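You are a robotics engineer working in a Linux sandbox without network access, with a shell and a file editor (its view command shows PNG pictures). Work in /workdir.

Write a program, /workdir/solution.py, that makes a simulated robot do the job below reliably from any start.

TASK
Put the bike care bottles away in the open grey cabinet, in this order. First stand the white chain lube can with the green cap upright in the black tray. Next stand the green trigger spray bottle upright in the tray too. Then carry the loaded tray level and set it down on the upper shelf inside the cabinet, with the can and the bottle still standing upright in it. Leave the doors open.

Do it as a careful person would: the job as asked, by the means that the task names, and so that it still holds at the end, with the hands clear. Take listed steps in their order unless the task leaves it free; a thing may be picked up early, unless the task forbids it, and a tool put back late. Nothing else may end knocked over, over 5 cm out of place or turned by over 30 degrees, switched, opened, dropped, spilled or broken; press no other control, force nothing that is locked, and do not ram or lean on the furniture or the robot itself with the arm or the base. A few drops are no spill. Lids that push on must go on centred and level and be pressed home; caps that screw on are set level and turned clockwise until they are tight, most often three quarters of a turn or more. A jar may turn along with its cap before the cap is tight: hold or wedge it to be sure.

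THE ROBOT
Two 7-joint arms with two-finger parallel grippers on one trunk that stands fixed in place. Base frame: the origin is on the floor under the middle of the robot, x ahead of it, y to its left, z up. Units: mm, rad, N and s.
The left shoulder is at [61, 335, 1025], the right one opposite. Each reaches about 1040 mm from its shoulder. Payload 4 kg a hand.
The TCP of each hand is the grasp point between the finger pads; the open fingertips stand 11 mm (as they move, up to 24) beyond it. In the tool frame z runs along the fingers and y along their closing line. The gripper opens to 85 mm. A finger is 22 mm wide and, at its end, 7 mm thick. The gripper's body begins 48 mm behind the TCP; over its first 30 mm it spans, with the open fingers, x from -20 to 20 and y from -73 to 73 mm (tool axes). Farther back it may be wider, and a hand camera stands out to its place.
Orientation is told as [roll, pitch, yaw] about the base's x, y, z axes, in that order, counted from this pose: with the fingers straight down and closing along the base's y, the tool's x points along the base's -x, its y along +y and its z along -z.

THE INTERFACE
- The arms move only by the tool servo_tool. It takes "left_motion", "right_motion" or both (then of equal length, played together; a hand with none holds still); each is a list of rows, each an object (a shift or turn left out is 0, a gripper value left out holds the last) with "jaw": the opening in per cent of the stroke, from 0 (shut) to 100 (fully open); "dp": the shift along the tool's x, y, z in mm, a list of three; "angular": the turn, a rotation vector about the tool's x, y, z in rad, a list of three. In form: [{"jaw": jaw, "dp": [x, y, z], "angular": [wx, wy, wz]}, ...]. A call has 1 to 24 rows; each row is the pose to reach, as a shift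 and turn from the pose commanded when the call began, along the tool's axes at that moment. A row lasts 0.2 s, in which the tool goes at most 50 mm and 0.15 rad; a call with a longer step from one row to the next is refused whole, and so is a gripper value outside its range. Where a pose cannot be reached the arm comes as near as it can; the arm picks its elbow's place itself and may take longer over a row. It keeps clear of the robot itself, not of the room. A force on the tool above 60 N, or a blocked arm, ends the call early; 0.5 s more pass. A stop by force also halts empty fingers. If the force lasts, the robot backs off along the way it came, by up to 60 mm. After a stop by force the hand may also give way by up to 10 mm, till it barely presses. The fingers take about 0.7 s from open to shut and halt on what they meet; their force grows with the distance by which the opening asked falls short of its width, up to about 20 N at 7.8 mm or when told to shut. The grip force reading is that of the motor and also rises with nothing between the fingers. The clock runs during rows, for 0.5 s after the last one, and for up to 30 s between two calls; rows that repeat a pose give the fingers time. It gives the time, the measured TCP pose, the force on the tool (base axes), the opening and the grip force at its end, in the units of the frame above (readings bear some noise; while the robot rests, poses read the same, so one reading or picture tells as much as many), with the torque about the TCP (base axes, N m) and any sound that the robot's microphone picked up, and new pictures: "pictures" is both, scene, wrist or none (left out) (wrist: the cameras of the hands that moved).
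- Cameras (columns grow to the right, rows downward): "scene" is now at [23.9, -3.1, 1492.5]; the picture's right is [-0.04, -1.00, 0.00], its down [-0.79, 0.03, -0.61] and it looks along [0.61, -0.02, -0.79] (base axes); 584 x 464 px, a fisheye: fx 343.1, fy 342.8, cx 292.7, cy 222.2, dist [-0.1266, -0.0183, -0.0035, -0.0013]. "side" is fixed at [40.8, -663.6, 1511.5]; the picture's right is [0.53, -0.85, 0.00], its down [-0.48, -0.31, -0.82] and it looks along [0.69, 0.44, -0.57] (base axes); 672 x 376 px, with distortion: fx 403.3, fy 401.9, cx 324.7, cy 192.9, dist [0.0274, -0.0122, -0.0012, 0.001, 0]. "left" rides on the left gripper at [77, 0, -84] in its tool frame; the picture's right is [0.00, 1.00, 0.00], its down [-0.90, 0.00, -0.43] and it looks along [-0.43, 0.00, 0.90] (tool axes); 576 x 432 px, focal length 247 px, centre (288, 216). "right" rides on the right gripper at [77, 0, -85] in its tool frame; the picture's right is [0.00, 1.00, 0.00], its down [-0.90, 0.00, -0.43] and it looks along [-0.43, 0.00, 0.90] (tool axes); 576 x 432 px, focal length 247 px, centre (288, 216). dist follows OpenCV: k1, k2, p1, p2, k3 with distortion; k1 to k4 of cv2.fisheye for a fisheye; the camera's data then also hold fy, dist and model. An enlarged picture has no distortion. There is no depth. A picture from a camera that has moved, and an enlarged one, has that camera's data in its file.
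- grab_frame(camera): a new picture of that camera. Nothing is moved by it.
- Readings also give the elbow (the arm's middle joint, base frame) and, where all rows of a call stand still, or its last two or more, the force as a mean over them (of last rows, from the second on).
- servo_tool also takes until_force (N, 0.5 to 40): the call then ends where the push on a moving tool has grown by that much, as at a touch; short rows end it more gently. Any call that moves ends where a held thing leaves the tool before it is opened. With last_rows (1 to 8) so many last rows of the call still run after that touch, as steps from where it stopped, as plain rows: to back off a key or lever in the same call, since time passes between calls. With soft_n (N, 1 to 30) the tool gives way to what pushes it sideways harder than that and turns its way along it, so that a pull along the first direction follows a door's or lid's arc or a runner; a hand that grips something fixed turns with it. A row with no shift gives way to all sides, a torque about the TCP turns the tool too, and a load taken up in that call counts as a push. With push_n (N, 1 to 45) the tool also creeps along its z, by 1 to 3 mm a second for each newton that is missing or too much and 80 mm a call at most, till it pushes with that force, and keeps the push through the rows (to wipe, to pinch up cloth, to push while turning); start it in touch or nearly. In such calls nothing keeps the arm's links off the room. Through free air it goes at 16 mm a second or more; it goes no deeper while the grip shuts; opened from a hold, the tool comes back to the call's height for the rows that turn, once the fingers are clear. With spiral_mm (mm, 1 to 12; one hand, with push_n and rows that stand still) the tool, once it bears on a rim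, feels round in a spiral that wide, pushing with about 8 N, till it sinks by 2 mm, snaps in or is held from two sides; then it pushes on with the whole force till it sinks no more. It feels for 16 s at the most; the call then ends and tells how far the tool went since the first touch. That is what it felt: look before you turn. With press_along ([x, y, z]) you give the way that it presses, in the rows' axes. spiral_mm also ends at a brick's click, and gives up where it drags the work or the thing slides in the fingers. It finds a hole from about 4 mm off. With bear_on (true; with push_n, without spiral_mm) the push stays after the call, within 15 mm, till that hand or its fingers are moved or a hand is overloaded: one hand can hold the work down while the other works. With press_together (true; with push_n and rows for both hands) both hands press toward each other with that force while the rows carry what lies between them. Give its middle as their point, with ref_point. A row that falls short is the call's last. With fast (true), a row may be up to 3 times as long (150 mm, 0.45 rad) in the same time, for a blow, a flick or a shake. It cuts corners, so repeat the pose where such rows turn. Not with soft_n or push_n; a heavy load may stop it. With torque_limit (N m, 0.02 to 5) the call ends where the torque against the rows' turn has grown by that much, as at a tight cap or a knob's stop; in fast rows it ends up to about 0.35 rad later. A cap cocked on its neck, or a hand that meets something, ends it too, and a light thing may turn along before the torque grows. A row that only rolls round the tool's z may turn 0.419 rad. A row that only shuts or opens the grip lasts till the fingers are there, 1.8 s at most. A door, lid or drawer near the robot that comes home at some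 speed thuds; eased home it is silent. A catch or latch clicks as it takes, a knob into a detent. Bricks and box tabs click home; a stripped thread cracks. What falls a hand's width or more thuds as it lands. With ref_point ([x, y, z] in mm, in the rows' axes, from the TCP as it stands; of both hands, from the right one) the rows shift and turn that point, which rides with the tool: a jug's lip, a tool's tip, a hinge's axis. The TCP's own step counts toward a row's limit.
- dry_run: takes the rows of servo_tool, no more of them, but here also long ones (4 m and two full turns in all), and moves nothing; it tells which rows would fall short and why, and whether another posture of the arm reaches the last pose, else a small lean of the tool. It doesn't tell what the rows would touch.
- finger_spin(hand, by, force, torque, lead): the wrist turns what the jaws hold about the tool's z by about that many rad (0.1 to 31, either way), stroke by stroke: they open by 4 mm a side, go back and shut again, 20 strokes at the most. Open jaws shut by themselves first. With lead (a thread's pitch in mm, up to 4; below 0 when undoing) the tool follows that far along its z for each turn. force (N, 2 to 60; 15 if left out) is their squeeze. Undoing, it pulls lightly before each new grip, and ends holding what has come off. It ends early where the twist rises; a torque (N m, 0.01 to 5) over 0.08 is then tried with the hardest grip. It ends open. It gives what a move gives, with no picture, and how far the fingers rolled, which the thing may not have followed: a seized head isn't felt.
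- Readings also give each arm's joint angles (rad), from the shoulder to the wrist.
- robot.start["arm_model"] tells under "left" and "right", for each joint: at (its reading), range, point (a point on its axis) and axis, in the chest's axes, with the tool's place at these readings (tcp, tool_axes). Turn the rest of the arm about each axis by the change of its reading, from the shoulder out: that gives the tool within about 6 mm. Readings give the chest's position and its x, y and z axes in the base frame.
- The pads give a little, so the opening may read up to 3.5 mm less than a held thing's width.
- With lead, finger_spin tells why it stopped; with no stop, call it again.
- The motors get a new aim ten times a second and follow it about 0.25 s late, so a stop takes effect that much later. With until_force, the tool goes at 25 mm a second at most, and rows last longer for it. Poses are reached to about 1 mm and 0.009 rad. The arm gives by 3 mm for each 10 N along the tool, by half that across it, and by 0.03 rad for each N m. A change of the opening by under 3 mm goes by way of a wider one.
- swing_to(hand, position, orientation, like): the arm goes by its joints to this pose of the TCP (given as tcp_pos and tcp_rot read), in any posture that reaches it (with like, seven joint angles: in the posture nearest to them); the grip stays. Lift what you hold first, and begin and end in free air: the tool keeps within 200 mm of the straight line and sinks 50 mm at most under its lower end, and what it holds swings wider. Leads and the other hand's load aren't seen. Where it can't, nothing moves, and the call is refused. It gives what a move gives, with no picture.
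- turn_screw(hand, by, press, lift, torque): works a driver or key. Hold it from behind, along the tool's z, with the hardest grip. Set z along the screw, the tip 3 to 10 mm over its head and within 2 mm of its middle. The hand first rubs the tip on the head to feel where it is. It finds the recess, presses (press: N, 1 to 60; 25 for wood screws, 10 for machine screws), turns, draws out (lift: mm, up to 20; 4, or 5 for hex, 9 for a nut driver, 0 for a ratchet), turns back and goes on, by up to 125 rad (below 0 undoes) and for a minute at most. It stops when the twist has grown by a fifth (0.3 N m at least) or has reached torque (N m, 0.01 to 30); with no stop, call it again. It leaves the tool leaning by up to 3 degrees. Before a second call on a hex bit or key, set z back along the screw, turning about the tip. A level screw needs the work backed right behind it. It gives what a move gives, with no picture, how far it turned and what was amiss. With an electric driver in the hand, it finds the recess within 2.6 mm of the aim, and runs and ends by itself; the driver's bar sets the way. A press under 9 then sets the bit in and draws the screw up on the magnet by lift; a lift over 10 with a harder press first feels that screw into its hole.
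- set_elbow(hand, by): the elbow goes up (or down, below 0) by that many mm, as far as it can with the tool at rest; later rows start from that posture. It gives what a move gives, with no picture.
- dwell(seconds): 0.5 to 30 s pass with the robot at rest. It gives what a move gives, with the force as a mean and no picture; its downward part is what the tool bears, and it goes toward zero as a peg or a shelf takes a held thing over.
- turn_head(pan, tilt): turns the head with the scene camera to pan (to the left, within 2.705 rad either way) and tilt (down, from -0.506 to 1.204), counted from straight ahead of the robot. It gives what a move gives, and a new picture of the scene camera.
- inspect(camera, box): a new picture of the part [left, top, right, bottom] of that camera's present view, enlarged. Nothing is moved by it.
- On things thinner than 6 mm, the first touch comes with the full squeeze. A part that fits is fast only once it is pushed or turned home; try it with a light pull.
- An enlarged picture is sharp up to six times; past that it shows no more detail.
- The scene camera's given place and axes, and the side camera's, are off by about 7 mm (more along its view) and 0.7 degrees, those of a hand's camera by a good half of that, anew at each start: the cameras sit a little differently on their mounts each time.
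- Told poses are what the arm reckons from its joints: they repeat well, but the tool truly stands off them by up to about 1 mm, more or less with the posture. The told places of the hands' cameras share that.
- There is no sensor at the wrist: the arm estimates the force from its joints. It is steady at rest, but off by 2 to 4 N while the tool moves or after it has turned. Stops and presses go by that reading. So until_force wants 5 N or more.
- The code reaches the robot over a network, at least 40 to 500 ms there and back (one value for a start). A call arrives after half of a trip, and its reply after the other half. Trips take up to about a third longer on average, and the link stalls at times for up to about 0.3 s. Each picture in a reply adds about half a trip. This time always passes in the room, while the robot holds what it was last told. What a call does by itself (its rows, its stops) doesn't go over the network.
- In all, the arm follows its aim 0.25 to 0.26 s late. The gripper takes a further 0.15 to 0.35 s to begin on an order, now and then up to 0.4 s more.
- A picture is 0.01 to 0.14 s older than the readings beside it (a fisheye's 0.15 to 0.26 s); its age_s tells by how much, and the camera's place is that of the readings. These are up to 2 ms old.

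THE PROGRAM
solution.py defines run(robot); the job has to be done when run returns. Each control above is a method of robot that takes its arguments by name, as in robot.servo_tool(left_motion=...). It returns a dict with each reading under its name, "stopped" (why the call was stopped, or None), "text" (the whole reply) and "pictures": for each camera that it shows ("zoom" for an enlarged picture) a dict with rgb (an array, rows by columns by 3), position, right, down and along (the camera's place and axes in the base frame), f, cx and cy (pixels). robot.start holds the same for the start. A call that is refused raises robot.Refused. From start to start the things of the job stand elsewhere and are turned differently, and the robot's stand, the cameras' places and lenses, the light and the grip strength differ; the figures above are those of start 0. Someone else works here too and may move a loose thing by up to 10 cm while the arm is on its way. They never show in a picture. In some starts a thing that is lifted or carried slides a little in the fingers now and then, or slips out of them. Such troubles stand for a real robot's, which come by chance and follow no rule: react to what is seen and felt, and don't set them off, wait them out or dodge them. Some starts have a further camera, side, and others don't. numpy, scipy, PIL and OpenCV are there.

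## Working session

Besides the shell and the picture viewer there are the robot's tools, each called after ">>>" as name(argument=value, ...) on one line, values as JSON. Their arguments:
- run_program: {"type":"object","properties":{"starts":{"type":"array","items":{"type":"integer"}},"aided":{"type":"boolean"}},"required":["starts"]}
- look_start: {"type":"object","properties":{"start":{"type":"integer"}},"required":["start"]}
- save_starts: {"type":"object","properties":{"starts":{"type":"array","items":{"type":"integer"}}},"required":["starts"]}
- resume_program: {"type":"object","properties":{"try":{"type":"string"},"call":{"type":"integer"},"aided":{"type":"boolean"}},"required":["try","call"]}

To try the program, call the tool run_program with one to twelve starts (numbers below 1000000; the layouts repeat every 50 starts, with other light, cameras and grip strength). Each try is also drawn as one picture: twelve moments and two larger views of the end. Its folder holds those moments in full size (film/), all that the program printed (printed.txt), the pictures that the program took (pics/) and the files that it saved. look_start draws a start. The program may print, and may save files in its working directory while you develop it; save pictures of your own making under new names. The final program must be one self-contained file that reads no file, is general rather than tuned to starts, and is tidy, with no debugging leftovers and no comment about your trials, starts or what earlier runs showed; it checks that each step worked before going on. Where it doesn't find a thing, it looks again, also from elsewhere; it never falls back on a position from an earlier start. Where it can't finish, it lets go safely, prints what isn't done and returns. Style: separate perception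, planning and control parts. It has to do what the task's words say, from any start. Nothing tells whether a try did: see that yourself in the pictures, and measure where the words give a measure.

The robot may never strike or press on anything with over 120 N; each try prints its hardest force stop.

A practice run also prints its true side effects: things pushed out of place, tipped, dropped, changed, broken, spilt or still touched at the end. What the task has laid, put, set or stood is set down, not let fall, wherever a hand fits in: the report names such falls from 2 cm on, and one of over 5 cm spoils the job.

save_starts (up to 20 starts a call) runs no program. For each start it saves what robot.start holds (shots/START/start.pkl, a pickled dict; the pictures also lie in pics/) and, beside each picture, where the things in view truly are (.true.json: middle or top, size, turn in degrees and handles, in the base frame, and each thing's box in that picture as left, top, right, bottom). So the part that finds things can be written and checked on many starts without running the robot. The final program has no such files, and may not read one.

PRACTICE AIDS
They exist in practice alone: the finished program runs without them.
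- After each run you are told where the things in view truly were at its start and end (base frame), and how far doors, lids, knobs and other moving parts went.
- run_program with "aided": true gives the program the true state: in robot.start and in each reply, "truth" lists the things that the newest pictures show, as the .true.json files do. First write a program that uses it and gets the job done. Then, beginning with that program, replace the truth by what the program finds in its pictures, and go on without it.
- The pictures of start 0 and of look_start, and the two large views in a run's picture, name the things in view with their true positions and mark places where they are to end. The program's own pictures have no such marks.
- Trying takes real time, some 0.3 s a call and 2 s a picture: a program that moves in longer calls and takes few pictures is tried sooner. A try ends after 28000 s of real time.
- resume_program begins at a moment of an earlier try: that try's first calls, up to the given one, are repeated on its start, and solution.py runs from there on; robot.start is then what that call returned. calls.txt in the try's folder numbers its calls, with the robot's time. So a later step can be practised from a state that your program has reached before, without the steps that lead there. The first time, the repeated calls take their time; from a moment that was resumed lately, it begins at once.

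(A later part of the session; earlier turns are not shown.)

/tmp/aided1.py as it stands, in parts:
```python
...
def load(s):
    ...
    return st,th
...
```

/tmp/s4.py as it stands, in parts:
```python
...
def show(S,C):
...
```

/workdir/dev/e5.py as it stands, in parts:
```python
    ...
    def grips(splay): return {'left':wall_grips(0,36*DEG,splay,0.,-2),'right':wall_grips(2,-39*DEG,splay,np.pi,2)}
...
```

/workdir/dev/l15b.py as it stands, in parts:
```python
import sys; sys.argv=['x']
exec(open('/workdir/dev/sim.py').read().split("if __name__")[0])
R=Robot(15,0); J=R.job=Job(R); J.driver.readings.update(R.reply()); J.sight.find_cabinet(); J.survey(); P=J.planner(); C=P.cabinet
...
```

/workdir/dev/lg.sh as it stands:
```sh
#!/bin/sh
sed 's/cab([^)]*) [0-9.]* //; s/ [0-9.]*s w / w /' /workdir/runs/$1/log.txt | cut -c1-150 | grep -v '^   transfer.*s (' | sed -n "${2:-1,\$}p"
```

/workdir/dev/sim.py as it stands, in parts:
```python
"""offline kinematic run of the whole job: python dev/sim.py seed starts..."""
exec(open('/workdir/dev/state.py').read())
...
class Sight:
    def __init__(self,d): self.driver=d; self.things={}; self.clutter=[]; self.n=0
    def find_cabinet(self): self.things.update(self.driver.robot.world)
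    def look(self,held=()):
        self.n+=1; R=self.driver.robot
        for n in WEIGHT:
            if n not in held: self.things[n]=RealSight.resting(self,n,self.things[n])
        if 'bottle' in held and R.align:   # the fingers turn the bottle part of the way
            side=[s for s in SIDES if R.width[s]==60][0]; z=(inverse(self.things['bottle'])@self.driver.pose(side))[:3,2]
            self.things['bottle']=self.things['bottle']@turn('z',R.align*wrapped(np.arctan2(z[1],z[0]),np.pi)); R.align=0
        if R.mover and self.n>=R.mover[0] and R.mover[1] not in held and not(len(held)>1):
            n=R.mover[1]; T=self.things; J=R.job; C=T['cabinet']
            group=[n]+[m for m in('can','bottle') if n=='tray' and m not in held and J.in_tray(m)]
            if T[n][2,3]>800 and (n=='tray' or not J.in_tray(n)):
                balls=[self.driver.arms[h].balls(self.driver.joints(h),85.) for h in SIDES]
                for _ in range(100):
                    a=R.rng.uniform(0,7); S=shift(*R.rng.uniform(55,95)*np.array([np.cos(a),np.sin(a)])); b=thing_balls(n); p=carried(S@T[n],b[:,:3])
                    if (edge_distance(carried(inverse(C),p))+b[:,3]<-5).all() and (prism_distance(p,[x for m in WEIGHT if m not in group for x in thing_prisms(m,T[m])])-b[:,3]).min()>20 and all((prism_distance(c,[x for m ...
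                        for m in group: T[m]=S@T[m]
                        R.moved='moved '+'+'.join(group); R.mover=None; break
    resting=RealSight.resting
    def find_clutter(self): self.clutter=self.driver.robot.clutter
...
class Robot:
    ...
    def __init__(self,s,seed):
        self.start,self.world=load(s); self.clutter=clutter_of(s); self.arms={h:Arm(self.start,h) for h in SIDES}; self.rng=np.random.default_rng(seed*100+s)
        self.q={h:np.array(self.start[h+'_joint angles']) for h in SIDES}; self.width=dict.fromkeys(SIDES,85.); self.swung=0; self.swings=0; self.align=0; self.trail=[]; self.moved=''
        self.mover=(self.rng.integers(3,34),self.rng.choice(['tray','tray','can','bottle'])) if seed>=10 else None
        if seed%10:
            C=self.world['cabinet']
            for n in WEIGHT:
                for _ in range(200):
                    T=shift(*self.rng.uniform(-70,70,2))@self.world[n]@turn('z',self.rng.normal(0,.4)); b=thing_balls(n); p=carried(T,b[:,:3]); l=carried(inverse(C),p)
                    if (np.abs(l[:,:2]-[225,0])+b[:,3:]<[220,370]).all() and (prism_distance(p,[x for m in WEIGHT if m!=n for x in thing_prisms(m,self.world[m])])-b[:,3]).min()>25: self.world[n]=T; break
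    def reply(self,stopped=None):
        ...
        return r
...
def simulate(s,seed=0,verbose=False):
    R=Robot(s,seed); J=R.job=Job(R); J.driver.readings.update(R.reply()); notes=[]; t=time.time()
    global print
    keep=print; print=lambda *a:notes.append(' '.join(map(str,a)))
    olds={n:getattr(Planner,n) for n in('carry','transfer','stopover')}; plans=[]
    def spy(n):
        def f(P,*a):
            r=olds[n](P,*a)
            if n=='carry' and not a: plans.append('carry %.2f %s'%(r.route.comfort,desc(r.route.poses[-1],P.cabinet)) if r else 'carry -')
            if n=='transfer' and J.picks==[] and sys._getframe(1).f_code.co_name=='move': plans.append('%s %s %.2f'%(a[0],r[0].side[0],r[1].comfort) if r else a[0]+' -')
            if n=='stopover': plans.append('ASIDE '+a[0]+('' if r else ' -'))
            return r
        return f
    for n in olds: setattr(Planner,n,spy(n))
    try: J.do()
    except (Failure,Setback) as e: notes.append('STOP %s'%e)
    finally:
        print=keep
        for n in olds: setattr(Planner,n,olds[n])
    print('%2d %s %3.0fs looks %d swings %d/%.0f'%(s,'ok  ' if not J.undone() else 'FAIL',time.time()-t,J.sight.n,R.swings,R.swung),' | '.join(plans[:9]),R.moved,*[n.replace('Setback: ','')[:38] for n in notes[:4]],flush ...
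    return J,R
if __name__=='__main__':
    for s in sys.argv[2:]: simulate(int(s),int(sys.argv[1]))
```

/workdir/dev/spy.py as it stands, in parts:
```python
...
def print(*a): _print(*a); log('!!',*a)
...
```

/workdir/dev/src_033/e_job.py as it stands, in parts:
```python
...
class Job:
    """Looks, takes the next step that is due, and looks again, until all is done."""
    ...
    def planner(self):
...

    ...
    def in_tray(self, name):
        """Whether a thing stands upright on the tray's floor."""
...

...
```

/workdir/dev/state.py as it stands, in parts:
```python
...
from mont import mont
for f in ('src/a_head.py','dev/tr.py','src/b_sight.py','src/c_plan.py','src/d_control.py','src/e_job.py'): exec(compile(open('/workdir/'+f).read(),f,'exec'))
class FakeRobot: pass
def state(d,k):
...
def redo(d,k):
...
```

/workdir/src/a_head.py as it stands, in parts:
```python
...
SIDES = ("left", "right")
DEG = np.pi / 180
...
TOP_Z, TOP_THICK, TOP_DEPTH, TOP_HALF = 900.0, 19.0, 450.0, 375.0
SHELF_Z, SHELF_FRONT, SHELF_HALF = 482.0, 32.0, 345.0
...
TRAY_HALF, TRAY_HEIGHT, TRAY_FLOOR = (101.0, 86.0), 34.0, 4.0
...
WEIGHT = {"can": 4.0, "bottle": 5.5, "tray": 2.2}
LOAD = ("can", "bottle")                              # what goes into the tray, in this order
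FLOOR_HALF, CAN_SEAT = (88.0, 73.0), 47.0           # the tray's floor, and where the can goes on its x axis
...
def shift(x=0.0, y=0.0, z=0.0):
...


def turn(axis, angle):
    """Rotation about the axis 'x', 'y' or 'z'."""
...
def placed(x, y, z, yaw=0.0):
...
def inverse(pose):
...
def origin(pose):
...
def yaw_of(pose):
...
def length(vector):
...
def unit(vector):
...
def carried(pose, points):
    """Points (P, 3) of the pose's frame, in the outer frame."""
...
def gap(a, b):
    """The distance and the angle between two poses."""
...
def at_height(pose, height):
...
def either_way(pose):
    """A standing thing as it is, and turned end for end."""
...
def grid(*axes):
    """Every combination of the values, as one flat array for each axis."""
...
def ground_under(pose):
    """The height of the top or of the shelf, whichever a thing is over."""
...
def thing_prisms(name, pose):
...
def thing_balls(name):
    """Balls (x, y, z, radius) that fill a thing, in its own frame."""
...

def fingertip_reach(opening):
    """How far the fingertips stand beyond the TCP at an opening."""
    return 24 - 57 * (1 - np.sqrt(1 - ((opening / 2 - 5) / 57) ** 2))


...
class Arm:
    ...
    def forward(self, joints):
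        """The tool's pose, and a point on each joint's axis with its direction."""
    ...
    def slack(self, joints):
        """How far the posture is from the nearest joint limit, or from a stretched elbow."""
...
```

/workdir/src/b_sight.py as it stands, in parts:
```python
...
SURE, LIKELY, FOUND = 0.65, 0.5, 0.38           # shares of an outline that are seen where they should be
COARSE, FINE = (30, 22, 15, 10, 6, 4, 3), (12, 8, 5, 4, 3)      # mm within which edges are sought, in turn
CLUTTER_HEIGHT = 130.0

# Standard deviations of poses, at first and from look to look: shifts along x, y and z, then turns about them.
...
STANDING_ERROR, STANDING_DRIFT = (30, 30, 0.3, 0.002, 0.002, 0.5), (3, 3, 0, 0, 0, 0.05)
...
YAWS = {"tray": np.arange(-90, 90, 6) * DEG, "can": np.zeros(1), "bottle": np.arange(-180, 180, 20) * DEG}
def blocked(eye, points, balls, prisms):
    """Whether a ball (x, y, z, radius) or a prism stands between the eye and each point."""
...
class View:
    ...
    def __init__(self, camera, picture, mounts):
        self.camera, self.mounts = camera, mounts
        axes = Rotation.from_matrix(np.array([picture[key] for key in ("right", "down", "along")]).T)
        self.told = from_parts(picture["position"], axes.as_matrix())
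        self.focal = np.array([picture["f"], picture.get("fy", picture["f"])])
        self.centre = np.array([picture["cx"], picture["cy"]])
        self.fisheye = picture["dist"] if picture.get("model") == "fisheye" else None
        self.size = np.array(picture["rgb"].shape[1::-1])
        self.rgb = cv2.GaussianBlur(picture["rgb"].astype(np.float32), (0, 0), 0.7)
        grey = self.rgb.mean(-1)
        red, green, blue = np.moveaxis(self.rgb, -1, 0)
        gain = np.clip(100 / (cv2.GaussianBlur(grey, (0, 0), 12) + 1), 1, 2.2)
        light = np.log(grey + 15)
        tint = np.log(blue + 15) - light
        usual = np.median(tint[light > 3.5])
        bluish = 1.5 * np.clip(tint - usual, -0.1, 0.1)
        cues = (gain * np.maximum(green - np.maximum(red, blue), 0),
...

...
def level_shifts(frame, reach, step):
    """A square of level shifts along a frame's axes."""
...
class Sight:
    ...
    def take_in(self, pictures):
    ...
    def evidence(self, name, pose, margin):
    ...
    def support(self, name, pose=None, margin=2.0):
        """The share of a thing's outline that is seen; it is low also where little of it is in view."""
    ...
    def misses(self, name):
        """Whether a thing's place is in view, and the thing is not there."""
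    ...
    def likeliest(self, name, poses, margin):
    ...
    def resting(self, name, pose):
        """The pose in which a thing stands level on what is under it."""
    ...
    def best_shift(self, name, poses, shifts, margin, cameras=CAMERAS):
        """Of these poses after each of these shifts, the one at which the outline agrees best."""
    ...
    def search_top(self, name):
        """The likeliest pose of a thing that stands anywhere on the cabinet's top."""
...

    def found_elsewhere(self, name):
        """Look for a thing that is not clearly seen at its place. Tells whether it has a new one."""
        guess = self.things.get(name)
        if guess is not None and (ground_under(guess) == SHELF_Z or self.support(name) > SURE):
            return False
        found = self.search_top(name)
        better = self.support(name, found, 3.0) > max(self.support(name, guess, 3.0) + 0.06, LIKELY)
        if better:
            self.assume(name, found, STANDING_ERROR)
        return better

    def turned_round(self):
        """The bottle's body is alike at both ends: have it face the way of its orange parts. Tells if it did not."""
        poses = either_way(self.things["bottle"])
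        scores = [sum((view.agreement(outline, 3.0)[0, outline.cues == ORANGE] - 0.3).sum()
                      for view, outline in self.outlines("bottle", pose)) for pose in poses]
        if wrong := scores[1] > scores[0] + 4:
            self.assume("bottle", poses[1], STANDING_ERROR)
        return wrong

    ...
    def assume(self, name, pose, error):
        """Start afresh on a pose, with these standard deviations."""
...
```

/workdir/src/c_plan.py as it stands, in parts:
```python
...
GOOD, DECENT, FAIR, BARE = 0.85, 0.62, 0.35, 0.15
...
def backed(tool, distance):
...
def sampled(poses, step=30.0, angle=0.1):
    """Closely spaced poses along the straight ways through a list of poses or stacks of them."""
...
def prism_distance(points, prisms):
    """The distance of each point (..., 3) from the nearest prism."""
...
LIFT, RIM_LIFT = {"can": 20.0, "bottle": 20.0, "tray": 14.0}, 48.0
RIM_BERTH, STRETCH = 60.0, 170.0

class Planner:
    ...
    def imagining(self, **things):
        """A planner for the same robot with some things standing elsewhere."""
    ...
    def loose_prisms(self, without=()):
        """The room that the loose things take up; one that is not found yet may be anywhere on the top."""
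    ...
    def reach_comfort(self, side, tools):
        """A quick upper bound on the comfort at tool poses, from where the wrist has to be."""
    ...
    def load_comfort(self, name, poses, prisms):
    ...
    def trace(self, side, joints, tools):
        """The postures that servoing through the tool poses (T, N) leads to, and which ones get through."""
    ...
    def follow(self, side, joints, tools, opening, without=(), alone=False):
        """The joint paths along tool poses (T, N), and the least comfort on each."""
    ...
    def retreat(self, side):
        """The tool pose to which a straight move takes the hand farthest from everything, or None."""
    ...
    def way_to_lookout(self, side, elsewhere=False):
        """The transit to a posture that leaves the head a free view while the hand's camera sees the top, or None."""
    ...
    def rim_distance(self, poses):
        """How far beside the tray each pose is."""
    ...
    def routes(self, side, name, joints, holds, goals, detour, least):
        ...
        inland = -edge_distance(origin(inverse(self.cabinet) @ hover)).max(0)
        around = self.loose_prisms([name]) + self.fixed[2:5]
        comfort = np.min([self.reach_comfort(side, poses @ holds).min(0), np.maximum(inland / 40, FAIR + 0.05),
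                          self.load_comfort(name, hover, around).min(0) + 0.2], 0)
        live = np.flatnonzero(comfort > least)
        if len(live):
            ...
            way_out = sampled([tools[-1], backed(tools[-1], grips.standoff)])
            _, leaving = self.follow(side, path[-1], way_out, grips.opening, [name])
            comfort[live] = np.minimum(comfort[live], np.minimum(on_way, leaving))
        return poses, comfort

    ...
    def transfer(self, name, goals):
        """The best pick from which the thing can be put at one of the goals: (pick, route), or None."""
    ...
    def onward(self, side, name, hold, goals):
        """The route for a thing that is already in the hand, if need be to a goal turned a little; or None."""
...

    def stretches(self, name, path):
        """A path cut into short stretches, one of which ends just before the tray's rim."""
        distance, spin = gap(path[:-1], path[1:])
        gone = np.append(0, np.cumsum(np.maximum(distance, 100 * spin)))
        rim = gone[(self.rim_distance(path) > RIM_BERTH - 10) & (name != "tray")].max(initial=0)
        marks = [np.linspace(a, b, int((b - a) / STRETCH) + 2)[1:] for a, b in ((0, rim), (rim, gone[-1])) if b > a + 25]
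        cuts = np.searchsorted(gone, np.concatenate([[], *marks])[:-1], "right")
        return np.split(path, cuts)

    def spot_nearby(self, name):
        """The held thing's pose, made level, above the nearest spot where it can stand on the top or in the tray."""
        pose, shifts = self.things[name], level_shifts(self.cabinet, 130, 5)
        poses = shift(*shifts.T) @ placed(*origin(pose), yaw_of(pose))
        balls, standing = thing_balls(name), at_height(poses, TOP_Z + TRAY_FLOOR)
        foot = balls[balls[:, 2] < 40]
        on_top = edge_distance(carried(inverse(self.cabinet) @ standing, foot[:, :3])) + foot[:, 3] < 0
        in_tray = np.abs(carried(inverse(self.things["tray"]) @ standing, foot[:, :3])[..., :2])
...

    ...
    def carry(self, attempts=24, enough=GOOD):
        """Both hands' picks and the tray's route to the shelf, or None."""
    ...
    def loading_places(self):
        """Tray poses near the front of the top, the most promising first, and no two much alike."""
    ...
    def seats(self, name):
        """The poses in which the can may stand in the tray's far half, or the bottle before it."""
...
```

View /workdir/runs/035_start128/film.png

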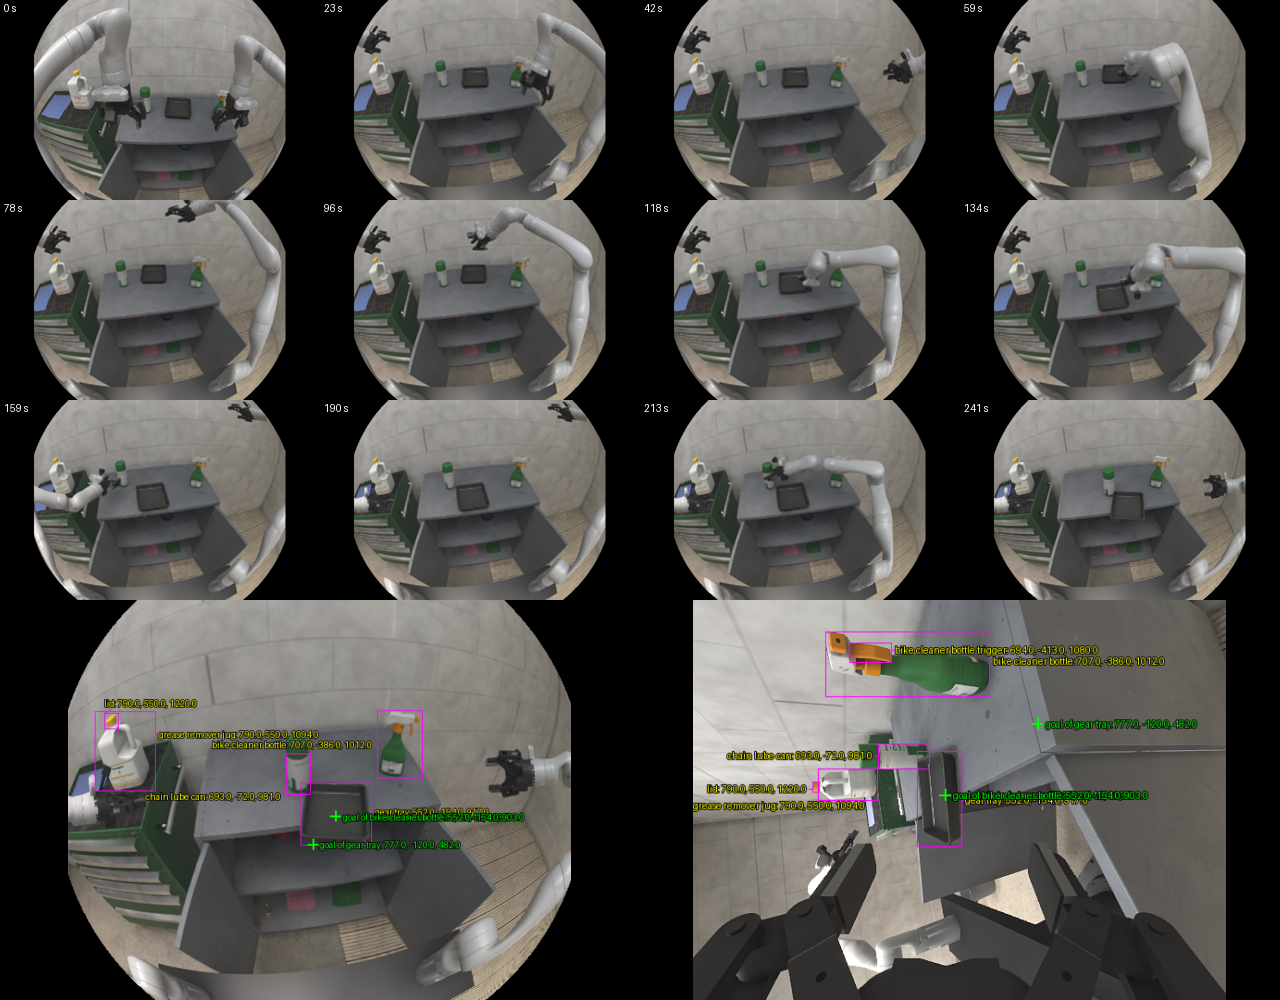

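```bash
cd /workdir; cat > /tmp/fm.py <<'E'
exec(open('/workdir/dev/state.py').read())
from PIL import Image
ims=[]
for d,k,cam in(('035_start126',10,'right'),('035_start128',25,'left'),('035_start126',10,'left'),('035_start128',16,'right')):
    J,r=state(d,k); S=J.sight; S.take_in(r['pictures']); v=S.views[cam]
    x,y=np.meshgrid(np.arange(0,576,2),np.arange(0,432,2)); ray=np.stack([(x-v.centre[0])/v.focal[0],(y-v.centre[1])/v.focal[1],np.ones(x.shape)],-1)
    pts=carried(v.pose,(ray*400).reshape(-1,3)); h=blocked(origin(v.pose),pts,S.balls,()).reshape(x.shape)
    h=cv2.resize(np.uint8(h),(576,432),interpolation=cv2.INTER_NEAREST); im=np.clip(r['pictures'][cam]['rgb']*1.5,0,255).astype(np.uint8)
    im[cv2.morphologyEx(h,cv2.MORPH_GRADIENT,np.ones((2,2)))>0]=(255,0,0); ims.append(im)
Image.fromarray(np.vstack([np.hstack(ims[:2]),np.hstack(ims[2:])])).save('v/o1.png')
E
OMP_NUM_THREADS=1 python /tmp/fm.py
```

```text
(no output)
```

View /workdir/v/o1.png

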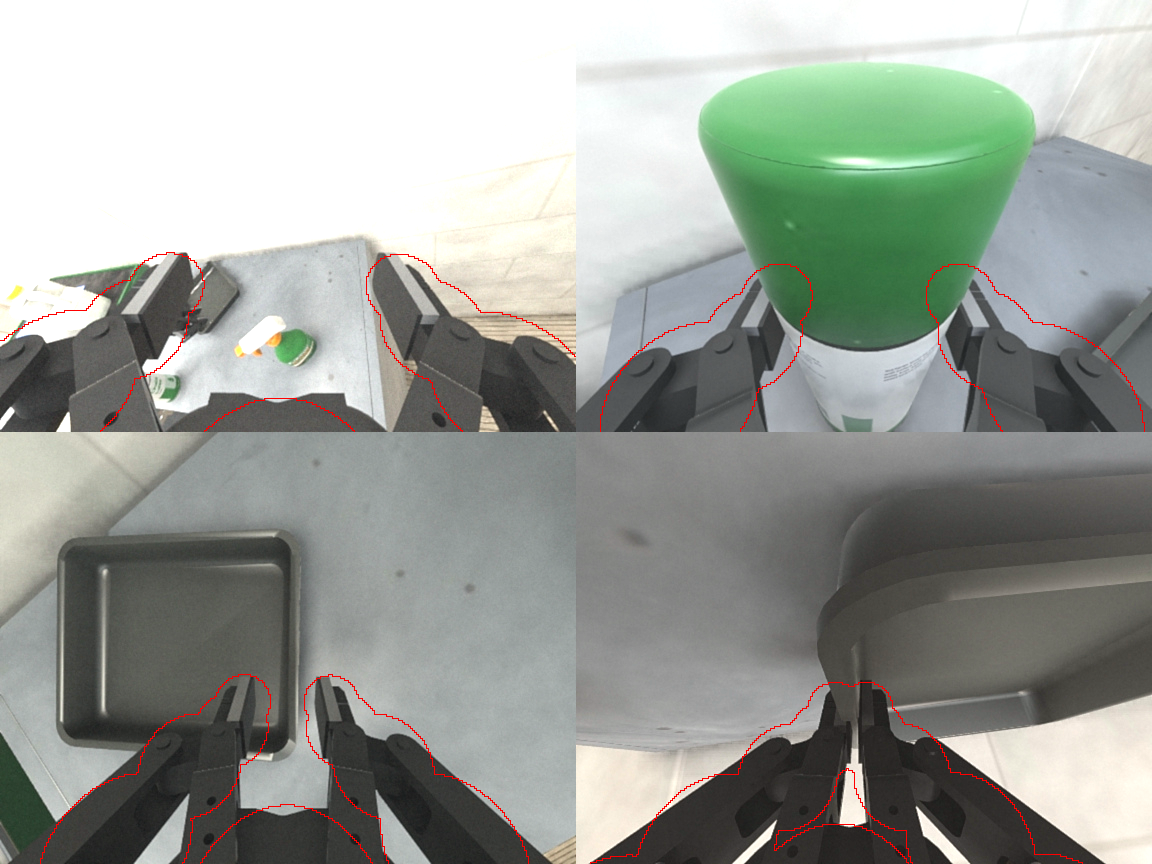

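```bash
cd /workdir; python - <<'E'
p='src/b_sight.py'; s=open(p).read()
s=s.replace('''        self.size = np.array(picture["rgb"].shape[1::-1])
''','''        self.size = np.multiply(picture["rgb"].shape[1::-1], (1, FREE_ROWS if camera in SIDES else 1))
''')
s=s.replace('''CLUTTER_HEIGHT = 130.0
''','''FREE_ROWS = 0.85                                # of a hand's picture; the gripper fills the rest
CLUTTER_HEIGHT = 130.0
''')
open(p,'w').write(s)
E
cat > /tmp/fp.py <<'E'
exec(open('/workdir/dev/state.py').read())
import glob
rng=np.random.default_rng(int(sys.argv[1])); files=sorted(glob.glob('/workdir/runs/03[1-5]*/look*.pkl')); t0=time.time()
for f in rng.permutation(files):
    if time.time()-t0>500: break
    d,k=f.split('/')[-2],int(f[-7:-4]); J,r=state(d,k); S=J.sight
    if any(n not in S.things for n in WEIGHT) or S.things['tray'][2,3]<800 or len(r['held'])>1 or d=='035_start126' and k>9: continue
    S.take_in(r['pictures']); C=S.things['cabinet']
    for name in WEIGHT:
        if name in r['held']: continue
        true=S.things[name]; yaws=yaw_of(true)+YAWS[name]
        found=[S.best_shift(name,placed(*origin(C@shift(x,y,TOP_Z)),yaws),level_shifts(C,72,8),6.0) for x,y in zip(*grid([80,230,380],[-300,-150,0,150,300]))]
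        found=[p for p in found if gap(p,true)[0]>90]
        pose=S.resting(name,S.likeliest(name,found,5.0)); pose=S.best_shift(name,pose@turn('z',YAWS[name]/20),level_shifts(C,10,2),3.0)
        e,g=S.evidence(name,pose,3.0),S.evidence(name,true,3.0)
        print(d,k,name,'%.0f'%gap(pose,true)[0],len(e),'%.1f'%e.sum(),len(g),'%.1f'%g.sum(),flush=True)
E
export OMP_NUM_THREADS=1 OPENBLAS_NUM_THREADS=1; python /tmp/fp.py 1 > /tmp/fp1.txt & python /tmp/fp.py 2 > /tmp/fp2.txt; wait; cat > /tmp/fpa.py <<'E'
import numpy as np
R=[l.split() for f in('/tmp/fp1.txt','/tmp/fp2.txt') for l in open(f)]
for n in('can','bottle','tray'):
    r=[x for x in R if x[2]==n]; a=np.array([x[3:] for x in r],float); sup=a[:,2]/(a[:,1]+6); gain=a[:,2]-.5*a[:,1]; tg=a[:,4]-.5*a[:,3]
    print(n,len(r),'true gain pct',np.percentile(tg,[0,2,5,10,25,50]).round(), 'false>0.5:',(sup>.5).sum())
    for i in np.argsort(-gain)[:6]: print('   ',r[i],'%.2f %.1f'%(sup[i],gain[i]))
E
python /tmp/fpa.py
```

```text
can 156 true gain pct [-59.  13.  17.  25.  43.  57.] false>0.5: 8
    ['032_start113', '1', 'can', '403', '35', '25.8', '60', '60.0'] 0.63 8.3
    ['035_start121', '1', 'can', '569', '18', '16.2', '58', '57.0'] 0.67 7.2
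    ['032_start137', '14', 'can', '418', '47', '30.1', '116', '115.9'] 0.57 6.6
    ['032_start135', '32', 'can', '113', '50', '31.4', '118', '118.0'] 0.56 6.4
    ['032_start135', '32', 'can', '113', '50', '31.4', '118', '118.0'] 0.56 6.4
    ['031_start105', '8', 'can', '515', '58', '34.7', '116', '114.8'] 0.54 5.7
bottle 162 true gain pct [-153.    9.   29.   41.   63.   87.] false>0.5: 1
    ['032_start114', '13', 'bottle', '102', '105', '57.5', '209', '168.9'] 0.52 5.0
    ['033_start114', '6', 'bottle', '135', '4', '3.7', '6', '6.0'] 0.37 1.7
    ['035_start120', '49', 'bottle', '395', '0', '0.0', '147', '128.4'] 0.00 0.0
    ['035_start124', '55', 'bottle', '410', '0', '0.0', '174', '150.4'] 0.00 0.0
    ['033_start111', '37', 'bottle', '313', '0', '0.0', '108', '96.9'] 0.00 0.0
    ['031_start108', '22', 'bottle', '263', '0', '0.0', '120', '106.0'] 0.00 0.0
tray 166 true gain pct [30. 35. 38. 47. 60. 80.] false>0.5: 0
    ['035_start121', '39', 'tray', '386', '2', '1.9', '140', '125.3'] 0.24 0.9
    ['032_start137', '6', 'tray', '371', '34', '17.3', '225', '217.5'] 0.43 0.3
    ['032_start118', '5', 'tray', '238', '64', '32.1', '217', '209.5'] 0.46 0.1
    ['033_start137', '63', 'tray', '528', '2', '1.1', '127', '110.7'] 0.14 0.1
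    ['031_start107', '34', 'tray', '408', '0', '0.0', '97', '85.6'] 0.00 0.0
    ['032_start112', '37', 'tray', '468', '0', '0.0', '148', '122.8'] 0.00 0.0
```

```bash
cd /workdir; python - <<'E'
p='src/b_sight.py'; s=open(p).read()
old=s[s.index("    def found_elsewhere(self, name):"):s.index("    def turned_round(self):")]
new='''    def found_elsewhere(self, name):
        """Look for a thing that is not clearly seen at its place. Tells whether it has a new one.

        A glimpse counts only close to a place that is seen to be empty; anywhere else much of the outline has to show.
        """
        guess = self.things.get(name)
        if guess is not None and (ground_under(guess) == SHELF_Z or self.support(name) > SURE):
            return False
        found = self.search_top(name)
        nudged = guess is not None and self.misses(name) and gap(guess, found)[0] < LONGEST_NUDGE
        plain = (self.evidence(name, found, 3.0) - LIKELY).sum() > PLAIN_SIGHT
        better = self.support(name, found, 3.0) > max(self.support(name, guess, 3.0) + 0.06, LIKELY)
        if accepted := better and (nudged or plain):
            self.assume(name, found, STANDING_ERROR)
        return accepted

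'''
s=s.replace(old,new)
s=s.replace('''COARSE, FINE =''','''PLAIN_SIGHT, LONGEST_NUDGE = 12, 130.0          # outline points seen beyond the likely share; mm
COARSE, FINE =''')
open(p,'w').write(s)

p='src/c_plan.py'; s=open(p).read()
old=s[s.index("    def stretches(self, name, path):"):s.index("    def spot_nearby(self, name):")]
new='''    def stretches(self, name, path):
        """A path cut into stretches, very short ones where the thing would meet the tray's wall if it slid down."""
        path = sampled(path, 5.0, 0.05)
        distance, spin = gap(path[:-1], path[1:])
        foot = foot_balls(name)
        room = (self.rim_distance(path[1:, None] @ shift(*foot[:, :3].T)) - foot[:, 3]).min(-1)
        at_wall = (np.abs(room + 5) < 18) & (name != "tray")
        gone = np.cumsum(np.maximum(distance, 100 * spin) / np.where(at_wall, RIM_STRETCH, STRETCH))
        marks = np.linspace(0, gone[-1], int(gone[-1]) + 2)[1:-1]
        return np.split(path[1:], np.searchsorted(gone, marks) + 1)

'''
s=s.replace(old,new)
s=s.replace("RIM_BERTH, STRETCH = 60.0, 170.0","RIM_BERTH = 60.0\nSTRETCH, RIM_STRETCH = 170.0, 25.0         # how far a held thing goes between two looks")
s=s.replace('''        balls, standing = thing_balls(name), at_height(poses, TOP_Z + TRAY_FLOOR)
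        foot = balls[balls[:, 2] < 40]
''','''        foot, standing = foot_balls(name), at_height(poses, TOP_Z + TRAY_FLOOR)
''')
old=s[s.index("        around = self.loose_prisms([name]) + self.fixed[2:5]"):s.index("        live = np.flatnonzero(comfort > least)")]
new='''        free = self.load_comfort(name, hover, self.loose_prisms([name]) + self.fixed[2:5]) + 0.2
        leaving = np.maximum(1 - length(origin(hover) - origin(hover[0])) / 80, 0)
        free += leaving * np.maximum(FAIR + 0.1 - free[0], 0)           # it may start in touch with another thing
        comfort = np.min([self.reach_comfort(side, poses @ holds).min(0), np.maximum(inland / 40, FAIR + 0.05),
                          free.min(0)], 0)
'''
s=s.replace(old,new)
s=s.replace('''            _, leaving = self.follow(side, path[-1], way_out, grips.opening, [name])
            comfort[live] = np.minimum(comfort[live], np.minimum(on_way, leaving))''','''            _, on_way_out = self.follow(side, path[-1], way_out, grips.opening, [name])
            comfort[live] = np.minimum(comfort[live], np.minimum(on_way, on_way_out))''')
open(p,'w').write(s)
p='src/a_head.py'; s=open(p).read()
s=s.replace('''def fingertip_reach(opening):''','''def foot_balls(name):
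    balls = thing_balls(name)
    return balls[balls[:, 2] < 40]


def fingertip_reach(opening):''')
open(p,'w').write(s)
E
cat > /tmp/t.py <<'E'
exec(open('/workdir/dev/state.py').read())
def desc(T,C=np.eye(4)):
    T=inverse(C)@T; return '(%.0f %.0f %.0f %.0f)'%(*origin(T),yaw_of(T)/DEG)
J,r=redo('035_start126',10); C=J.things['cabinet']; print(desc(J.things['can'],C),J.sight.misses('can'))
J,r=redo('035_start126',5); C=J.things['cabinet']; print(desc(J.things['tray'],C))
J,r=state('035_start128',35); P=J.planner(); C=P.cabinet
route=P.onward('right','can',inverse(J.things['can'])@J.driver.pose('right'),P.seats('can'))
print([desc(s[-1],C) for s in P.stretches('can',route.poses[1:-1])])
J,r=state('033_start116',38); P=J.planner(); C=P.cabinet
route=P.onward('right','bottle',inverse(J.things['bottle'])@J.driver.pose('right'),P.seats('bottle'))
print([desc(s[-1],C) for s in P.stretches('bottle',route.poses[1:-1])])
J,r=state('035_start128',38); P=J.planner(); C=P.cabinet
for place in itertools.islice(P.loading_places(),10):
    Q=P; out=[]
    for n in('tray','can','bottle'):
        g=either_way(place) if n=='tray' else Q.seats(n); pl=Q.transfer(n,g); out.append(pl and '%s %.2f'%(pl[0].side[0],pl[1].comfort)); Q=Q.imagining(**{n:g[0]})
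    c=Q.carry(12); print(desc(place,P.cabinet),out,c and c.route.comfort)
E
OMP_NUM_THREADS=1 python /tmp/t.py
```

```text
(51 207 900 0) False
(311 148 900 52)
['(226 144 948 0)', '(215 128 948 0)', '(151 40 948 0)']
['(72 -66 948 -177)', '(58 -51 948 -177)', '(42 -34 948 -178)', '(70 60 948 -179)']
(105 220 900 0) ['r 0.40', 'l 1.00', 'r 0.89'] 0.7697888189629243
(165 220 900 0) ['l 0.40', 'l 1.00', 'r 0.89'] 0.906656726500274
(105 240 900 -15) ['r 0.40', 'l 1.00', 'r 0.89'] 0.8380114237467448
(105 240 900 15) ['r 0.40', 'l 1.00', 'r 0.89'] 0.7163107130262587
(225 220 900 0) ['l 0.40', 'l 1.00', 'r 0.89'] 0.6776612599690756
(165 240 900 -15) ['r 0.40', 'l 1.00', 'r 0.89'] 0.8184600406222873
(105 220 900 30) ['l 0.40', 'l 1.00', 'r 0.89'] 0.6555110966406698
(165 240 900 15) ['l 0.40', 'l 1.00', 'r 0.89'] 0.8131340874565972
(245 200 900 -15) ['l 0.40', 'l 1.00', 'r 0.89'] 0.8525287754197657
(225 240 900 15) ['l 0.40', 'l 1.00', 'r 0.89'] 0.9031389024522569
```

```bash
cd /workdir; python - <<'E'
p='dev/sim.py'; s=open(p).read()
s=s.replace('''        if R.mover and self.n''','''        if R.slips and len(held)==1 and held[0]!='tray' and self.things[held[0]][2,3]>912 and R.rng.random()<0.3:
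            n=held[0]; T=self.things; R.slips-=1; f=foot_balls(n); P=R.job.planner()
            def room(pose,tray): return (length(np.maximum(np.abs(carried(inverse(tray)@pose,f[:,:3])[:,:2])-TRAY_HALF,0))-f[:,3]).min()
            inside=(np.abs(carried(inverse(T['tray'])@T[n],f[:,:3])[:,:2])+f[:,3:]<np.array(FLOOR_HALF)+6).all()
            was=self.last.get(n,T[n])
            if inside: z=904
            elif room(was,T['tray'])<0 and room(T[n],T['tray'])<0: z=934
            else:
                z=900; d=unit((origin(T[n])-origin(was))*[1,1,0]); group=['tray']+[m for m in LOAD if m!=n and R.job.in_tray(m)]
                while room(T[n],T['tray'])<0:
                    for m in group: T[m]=shift(*d)@T[m]
            T[n]=at_height(T[n],min(z,T[n][2,3])); R.moved+=' slip %s %d'%(n,z)
        self.last=dict(self.things)
        if R.mover and self.n''')
s=s.replace("R.moved='moved '+","R.moved+=' moved '+")
s=s.replace("        if seed%10:\n","        self.slips=3 if seed>=20 else 0\n        if seed%10:\n")
s=s.replace("self.clutter=[]; self.n=0","self.clutter=[]; self.n=0; self.last={}")
open(p,'w').write(s)
E
cat dev/all.sh; (dev/all.sh 20 > /tmp/all20.log 2>&1 &) ; sleep 570; cat /tmp/all20.log /tmp/sim*20* 2>/dev/null | head -5
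```

```text
#!/bin/bash
# all.sh SEED: offline sim of all layouts into /tmp/simSEED.txt
export OMP_NUM_THREADS=1 OPENBLAS_NUM_THREADS=1; cd /workdir
python dev/sim.py $1 $(seq 0 2 49) > /tmp/a$1.txt 2>&1 &
python dev/sim.py $1 $(seq 1 2 49) > /tmp/b$1.txt 2>&1; wait
sort -n /tmp/a$1.txt /tmp/b$1.txt | sed 's/swings [0-9/]* //; s/([^)]*)//g; s/looks //' > /tmp/sim$1.txt
echo "seed $1: ok $(grep -c ' ok ' /tmp/sim$1.txt); low carry: $(grep -c 'carry 0.[34]' /tmp/sim$1.txt)"
grep -E 'FAIL|ASIDE|no way|no grip|no clear|Error|line ' /tmp/sim$1.txt | cut -c1-230
```

```bash
cd /workdir; while pgrep -f dev/sim.py >/dev/null; do sleep 5; done; cat /tmp/all20.log; wc -l /tmp/a20.txt /tmp/b20.txt
```

```text
seed 20: ok 48; low carry: 1
15 FAIL  19s 2   STOP there is no place at which the tr
45 FAIL 107s 65 can l 1.00 | can r 1.00 | tray r 0.45 | can l 1.00 | bottle r 0.82  moved bottle slip can 900 slip bottle 900 the bottle is no longer where it was. the can is slipping out of the fingers the bottle is slipping out 
   25 /tmp/a20.txt
   25 /tmp/b20.txt
   50 total
```

```bash
cd /workdir; cat > /tmp/t.py <<'E'
import sys; sys.argv=['x']
exec(open('/workdir/dev/sim.py').read().replace("notes[:4]","notes[:12]").split("if __name__")[0])
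J,R=simulate(45,20); P=J.planner(); print([desc(P.things[n],P.cabinet) for n in WEIGHT],J.held)
pickle.dump((dict(J.things),R.q,R.width,J.held,J.holds),open('/tmp/st45.pkl','wb'))
E
OMP_NUM_THREADS=1 python /tmp/t.py; cut -c1-250 /tmp/sim20.txt | head -14
```

```text
45 FAIL 108s looks 65 swings 37/28 can l 1.00 | can r 1.00 | tray r 0.45 | can l 1.00 | bottle r 0.82  moved bottle slip can 900 slip bottle 900 the bottle is no longer where it was. the can is slipping out of the fingers the bottle is slipping out of the fing the right hand has no clear way back. the right hand has no clear way back. the right hand has no clear way back. the right hand has no clear way back. the right hand has no clear way back. the right hand has no clear way back. the right hand has no clear way back. the right hand has no clear way back. the right hand has no clear way back.
['(143.1 68.0 904.0 -0.0)', '(61.2 -46.6 900.0 8.7)', '(96.1 68.0 900.0 0.0)'] None
 0 ok    22s 61 can l 1.00 | can r 1.00 | bottle r 0.89 | bottle r 0.89 | carry 0.86   slip can 900 moved can slip can 900 slip bottle 900 the can is slipping out of the fingers The can slid in the fingers; gripping  the bottle is slipping out of the
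 1 ok    28s 67 tray l 1.00 | tray l 1.00 | can r 1.00 | bottle r 0.89 | bottle l 0.89 | carry 0.95   moved tray slip bottle 900 slip bottle 900 slip bottle 900 the tray is no longer where it was. The bottle slid in the fingers; grippi the bottle is 
 2 ok    22s 57 tray l 1.00 | can l 1.00 | bottle l 0.89 | bottle r 0.89 | carry 0.87   slip can 934 slip bottle 900 moved bottle slip bottle 904 the bottle is slipping out of the fing
 3 ok    32s 65 tray r 1.00 | can l 1.00 | bottle r 0.89 | bottle r 0.89 | carry 0.80   moved tray+can slip bottle 900 slip bottle 900 slip bottle 900 The bottle slid in the fingers; grippi The bottle slid in the fingers; grippi the bottle is slippin
 4 ok    17s 52 can l 1.00 | bottle r 0.89 | bottle r 0.89 | carry 0.86   slip can 900 slip can 904 slip bottle 900 The can slid in the fingers; gripping  the bottle is slipping out of the fing
 5 ok    18s 59 tray r 1.00 | can l 1.00 | can r 1.00 | can l 1.00 | bottle r 0.89 | carry 0.87   moved can slip can 900 slip can 904 the can is no longer where it was. the can is slipping out of the fingers
 6 ok    24s 69 tray r 1.00 | can l 1.00 | bottle r 0.89 | bottle r 0.74 | bottle r 0.87 | carry 0.78   moved bottle slip can 904 slip bottle 900 slip bottle 900 the bottle is slipping out of the fing the bottle is slipping out of the fing
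 7 ok    20s 61 tray r 1.00 | can l 1.00 | can r 1.00 | bottle r 0.87 | carry 0.77   moved bottle slip can 900 slip can 904 slip bottle 900 the can is slipping out of the fingers The bottle slid in the fingers; grippi
 8 ok   226s 93 tray r 1.00 | can r 1.00 | tray r 0.45 | tray l 0.40 | can l 1.00 | tray l 0.45 | can l 1.00 | bottle r 0.89 | carry 0.62   slip can 900 moved bottle slip can 900 slip can 904 the can is slipping out of the fingers the bottle is no lo
 9 ok    25s 56 can l 0.85 | bottle r 0.86 | bottle r 0.81 | carry 0.86   slip bottle 900 slip bottle 900 moved tray+can slip bottle 900 the bottle is slipping out of the fing The bottle slid in the fingers; grippi The bottle slid in the fingers; gri
10 ok    80s 66 tray l 1.00 | can l 1.00 | can r 1.00 | bottle r 0.88 | carry 0.44   slip can 900 moved tray slip can 900 slip can 900 the can is slipping out of the fingers The can slid in the fingers; gripping  The can slid in the fingers; gripping
11 ok    17s 63 tray r 1.00 | can l 1.00 | can r 1.00 | bottle r 0.78 | carry 0.86   slip can 900 slip can 900 moved can slip can 900 The can slid in the fingers; gripping  the can is slipping out of the fingers The can slid in the fingers; gripping 
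12 ok    23s 72 tray l 0.58 | can l 1.00 | can r 1.00 | can l 1.00 | bottle r 0.89 | carry 0.84   slip can 900 slip can 900 moved tray slip can 900 The can slid in the fingers; gripping  the can is slipping out of the fingers the tray is no longer wh
13 ok    30s 56 tray r 1.00 | can l 1.00 | bottle r 0.89 | carry 0.76   slip can 900 moved tray slip bottle 900 The can slid in the fingers; gripping  The bottle slid in the fingers; grippi
```

```bash
cd /workdir; cat > /tmp/t.py <<'E'
import sys; sys.argv=['x']
exec(open('/workdir/dev/sim.py').read().split("if __name__")[0])
R=Robot(45,20); J=R.job=Job(R); th,R.q,R.width,_,_=pickle.load(open('/tmp/st45.pkl','rb')); J.driver.readings.update(R.reply()); J.things.update(th); J.sight.find_clutter()
P=J.planner(); q=R.q['right']; a=P.arms['right']; T=a.forward(q)[0]; print(q.round(2),R.width,origin(inverse(P.cabinet)@T),(inverse(P.cabinet)@T)[:3,2].round(2))
print('comfort',P.comfort('right',q,85.),P.comfort('right',q,85.,['bottle']),P.comfort('right',q,85.,WEIGHT),a.slack(q))
c,r=a.balls(q,85.)
for n in WEIGHT: print(n,(prism_distance(c,thing_prisms(n,P.things[n]))-r).round())
print('fixed',(prism_distance(c,P.fixed+list(P.posts.values()))-r).round())
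e=P.retreat('right'); print(e is not None and gap(T,e))
E
OMP_NUM_THREADS=1 python /tmp/t.py
```

```text
[ 0.23  0.47 -0.4   2.36 -0.64 -1.1   0.36] {'left': 85.0, 'right': 85.0} [  58.2   -46.81 1026.  ] [ 0.96  0.06 -0.28]
comfort 0.769919522028509 0.769919522028509 0.769919522028509 0.16938229484627199
can [562. 539. 523. 513. 509. 504. 506. 471. 441. 411. 381. 347. 321. 292. 261. 227. 195. 138.  66. 148.  79. 165.  88. 183. 115. 202. 143. 138. 163. 137. 164. 156. 174. 175. 191. 191. 202. 215.]
bottle [434. 407. 387. 375. 373. 370. 374. 338. 308. 280. 253. 225. 207. 177. 145. 109.  75.  15.  16.  16.  18.  31.  33.  48.  49.  62.  65.  21.  32.  32.  43.  19.  45.  51.  70.  76.  75.  77.]
tray [456. 452. 456. 468. 488. 500. 513. 469. 428. 387. 343. 293. 247. 219. 190. 158. 129. 108.  80. 112.  84. 122.  86. 129.  95. 140. 108.  95. 108.  95. 104. 185. 172.  80.  94. 185. 188. 195.]
fixed [-25.  33.  94. 157. 220. 222. 226. 230. 235. 212. 194. 179. 179. 215. 212. 182. 154. 114. 114. 118. 118. 120. 120. 129. 129. 141. 142. 124. 127. 128. 131. 216. 202. 104. 116. 218. 217. 217.]
(np.float64(2.2914314707516465e-13), np.float64(1.4267205903627018e-17))
```

```bash
cd /workdir; cat >> /tmp/t.py <<'E'
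side='right'; joints=q; opening=85.; tool=T; self=P
back, up, aside, out = grid([0, 60, 120, 180], [0, 50, 100], [-50, 0, 50], [0, 100])
ends = self.cabinet @ shift(-back, aside, up) @ inverse(self.cabinet) @ backed(tool, out)
path, through = self.trace(side, np.tile(joints, (len(ends), 1)), sampled([tool, ends], 20.0))
comfort = self.comfort(side, path, opening); end=self.comfort(side, path[-1], opening, berth=60.0)
for i in np.argsort(-comfort.min(0))[:14]: print(back[i],up[i],aside[i],out[i],through[i],comfort[:,i].min().round(2),end[i].round(2),a.slack(path[-1,i]).round(2))
for i in np.flatnonzero((up==0)&(aside==0)): print(back[i],up[i],aside[i],out[i],through[i],comfort[:,i].min().round(2),end[i].round(2),a.slack(path[-1,i]).round(2))
print(P.way_to_lookout('right'))
E
OMP_NUM_THREADS=1 python /tmp/t.py | tail -24
```

```text
(np.float64(2.2914314707516465e-13), np.float64(1.4267205903627018e-17))
0 0 0 0 True 0.77 -2.72 0.17
60 50 50 0 True 0.73 -2.66 0.19
60 100 0 0 True 0.71 -1.53 0.18
0 50 50 100 True 0.64 -0.42 0.16
120 100 50 0 True 0.62 0.82 0.18
0 100 0 100 True 0.61 0.76 0.17
0 100 50 100 True 0.6 0.02 0.26
60 100 50 100 True 0.54 0.86 0.19
60 0 50 0 True 0.52 -2.03 0.13
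60 100 -50 0 True 0.48 -2.31 0.11
0 100 0 0 True 0.44 -2.91 0.31
0 50 0 0 True 0.44 -3.31 0.23
60 50 0 0 True 0.42 -1.51 0.09
0 100 -50 100 True 0.41 0.37 0.1
0 0 0 0 True 0.77 -2.72 0.17
0 0 0 100 False 0.0 -0.03 0.0
60 0 0 0 True 0.1 -1.09 0.02
60 0 0 100 False 0.0 0.0 0.0
120 0 0 0 False 0.0 0.0 0.0
120 0 0 100 False 0.0 0.0 0.0
180 0 0 0 False 0.0 0.0 0.0
180 0 0 100 False 0.0 0.0 0.0
None
```

```bash
cd /workdir; python - <<'E'
p='src/c_plan.py'; s=open(p).read()
s=s.replace('''        comfort = self.comfort(side, path, opening)
        safe = through & (comfort.min(0) >= np.minimum(comfort[0] - 0.05, GOOD))
        score = self.comfort(side, path[-1], opening, berth=60.0) - (back + up + np.abs(aside) + out) / 2000
''','''        comfort = self.comfort(side, path, opening)
        safe = through & (comfort.min(0) >= np.minimum(comfort[0] - 0.05, FAIR))
        score = (self.comfort(side, path[-1], opening, berth=60.0) + 1.5 * np.minimum(comfort.min(0), GOOD)
                 - (back + up + np.abs(aside) + out) / 2000)
''')
open(p,'w').write(s)
E
OMP_NUM_THREADS=1 python dev/sim.py 20 45 | cut -c1-200; (dev/all.sh 21 > /tmp/all21.log 2>&1 &)
```

```text
45 ok    37s looks 70 swings 60/46 can l 1.00 | can r 1.00 | tray r 0.45 | can l 1.00 | bottle r 0.82 | bottle l 0.89 | carry 0.81 (133.0 125.0 482.0 0.0)  moved bottle slip can 900 slip bottle 900 th
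```

```bash
cd /workdir; cat mkr.sh; cat dev/r4.py; ls dev; dev/lg.sh 035_start121 | sed -n '/carry_tray/,$p' | head -12; grep -n "" runs/035_start121/calls.txt | sed -n '170,200p' | cut -c1-60
```

```text
#!/bin/bash
cd /workdir; ./build.sh solution.py src/a_head.py src/b_sight.py src/c_plan.py src/d_control.py src/e_job.py dev/spy.py dev/resume.py $1
def run(robot):
    RUN='018_start104'; J=rebuilt(robot,RUN); J.driver.call('grab_frame',camera='left'); watch2(J,True); J.parked=set(SIDES)
    ch=J.check_hold
    def c():
        r=ch(); h=inhand(J)
        if h:
            E=inverse(J.things['tray'])@h[2]; log('   est err',origin(E).round(0),(rotation_vector(E)/DEG).round(1),*[(n,(rotation_vector(inverse(J.things[n])@h[2]@turn('z',yaw_of(inverse(h[2])@J.things[n])))/DEG).round(1)[:2]) for n in('can','bottle')])
        return r
    J.check_hold=c
    J.sight.find_cabinet=lambda:None
    J.do(); print(J.undone())
all.sh
base.py
carry_018_start101.pkl
carry_018_start102.pkl
carry_018_start104.pkl
e1.py
e2.py
e3.py
e4.py
e5.py
e6.py
job1.py
l15b.py
lg.sh
r1.py
r2.py
r3.py
r4.py
replay.py
resume.py
see.py
sim.py
spy.py
src_032
src_033
state.py
tr.py
truthsight.py
> carry_tray
   carry 11.9s ('0.71', '(133 65 482 0 t0)')
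 34 t243 w 26 85 tra(103 62 901 0 t0) 0.93 bot(70 63 904 -179 t0) 0.83 can(153 64 904 0 t0) 0.94
 35 t245 w 26 85 tra(103 62 901 1 t0) 0.91 bot(70 62 904 -179 t0) 0.79 can(153 64 904 0 t0) 0.94
 36 t248 w 26 85 tra(103 62 901 0 t0) 0.86 bot(69 62 904 -179 t0) 0.83 can(153 64 904 0 t0) 0.95
 37 t255 w 26 26 tra(104 61 901 1 t0) 0.83 bot(69 62 904 -179 t0) 0.78 can(153 64 904 0 t0) 0.90
 38 t262 w 26 26 tra(104 62 901 1 t0) 0.82 bot(69 62 904 -179 t0) 0.76 can(153 64 904 0 t0) 0.90
 39 t264 w 26 26 tra(104 63 901 1 t0) 0.76 bot(69 62 904 -179 t0) 0.81 can(153 64 904 0 t0) 0.92
> take tray
 40 t268 w 26 26 tra(104 61 901 1 t0) 0.83 bot(69 62 904 -180 t0) 0.78 can(153 63 904 0 t0) 0.87
 41 t271 w 26 26 tra(104 61 901 1 t0) 0.81 bot(70 62 904 -179 t0) 0.75 can(153 63 904 0 t0) 0.87
 42 t275 w 6 6 tra*(104 60 915 1 t1) 0.86 bot*(69 61 919 -179 t0) 0.74 can*(153 62 918 1 t0) 0.85
170:170 241.6 s swing_to
171:171 242.6 s swing_to
172:172 242.7 s inspect
173:173 243.0 s grab_frame
174:174 243.2 s grab_frame
175:175 244.9 s swing_to
176:176 245.1 s inspect
177:177 245.3 s grab_frame
178:178 245.5 s grab_frame
179:179 247.8 s swing_to
180:180 248.0 s inspect
181:181 248.2 s grab_frame
182:182 248.4 s grab_frame
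183:183 250.5 s servo_tool
184:184 255.0 s swing_to
185:185 255.2 s inspect
186:186 255.5 s grab_frame
187:187 255.7 s grab_frame
188:188 258.9 s swing_to
189:189 260.5 s swing_to
190:190 261.5 s swing_to
191:191 261.6 s inspect
192:192 261.9 s grab_frame
193:193 262.2 s grab_frame
194:194 264.3 s swing_to
195:195 264.5 s inspect
196:196 264.7 s grab_frame
197:197 264.9 s grab_frame
198:198 267.8 s servo_tool
199:199 267.9 s inspect
200:200 268.1 s grab_frame
```

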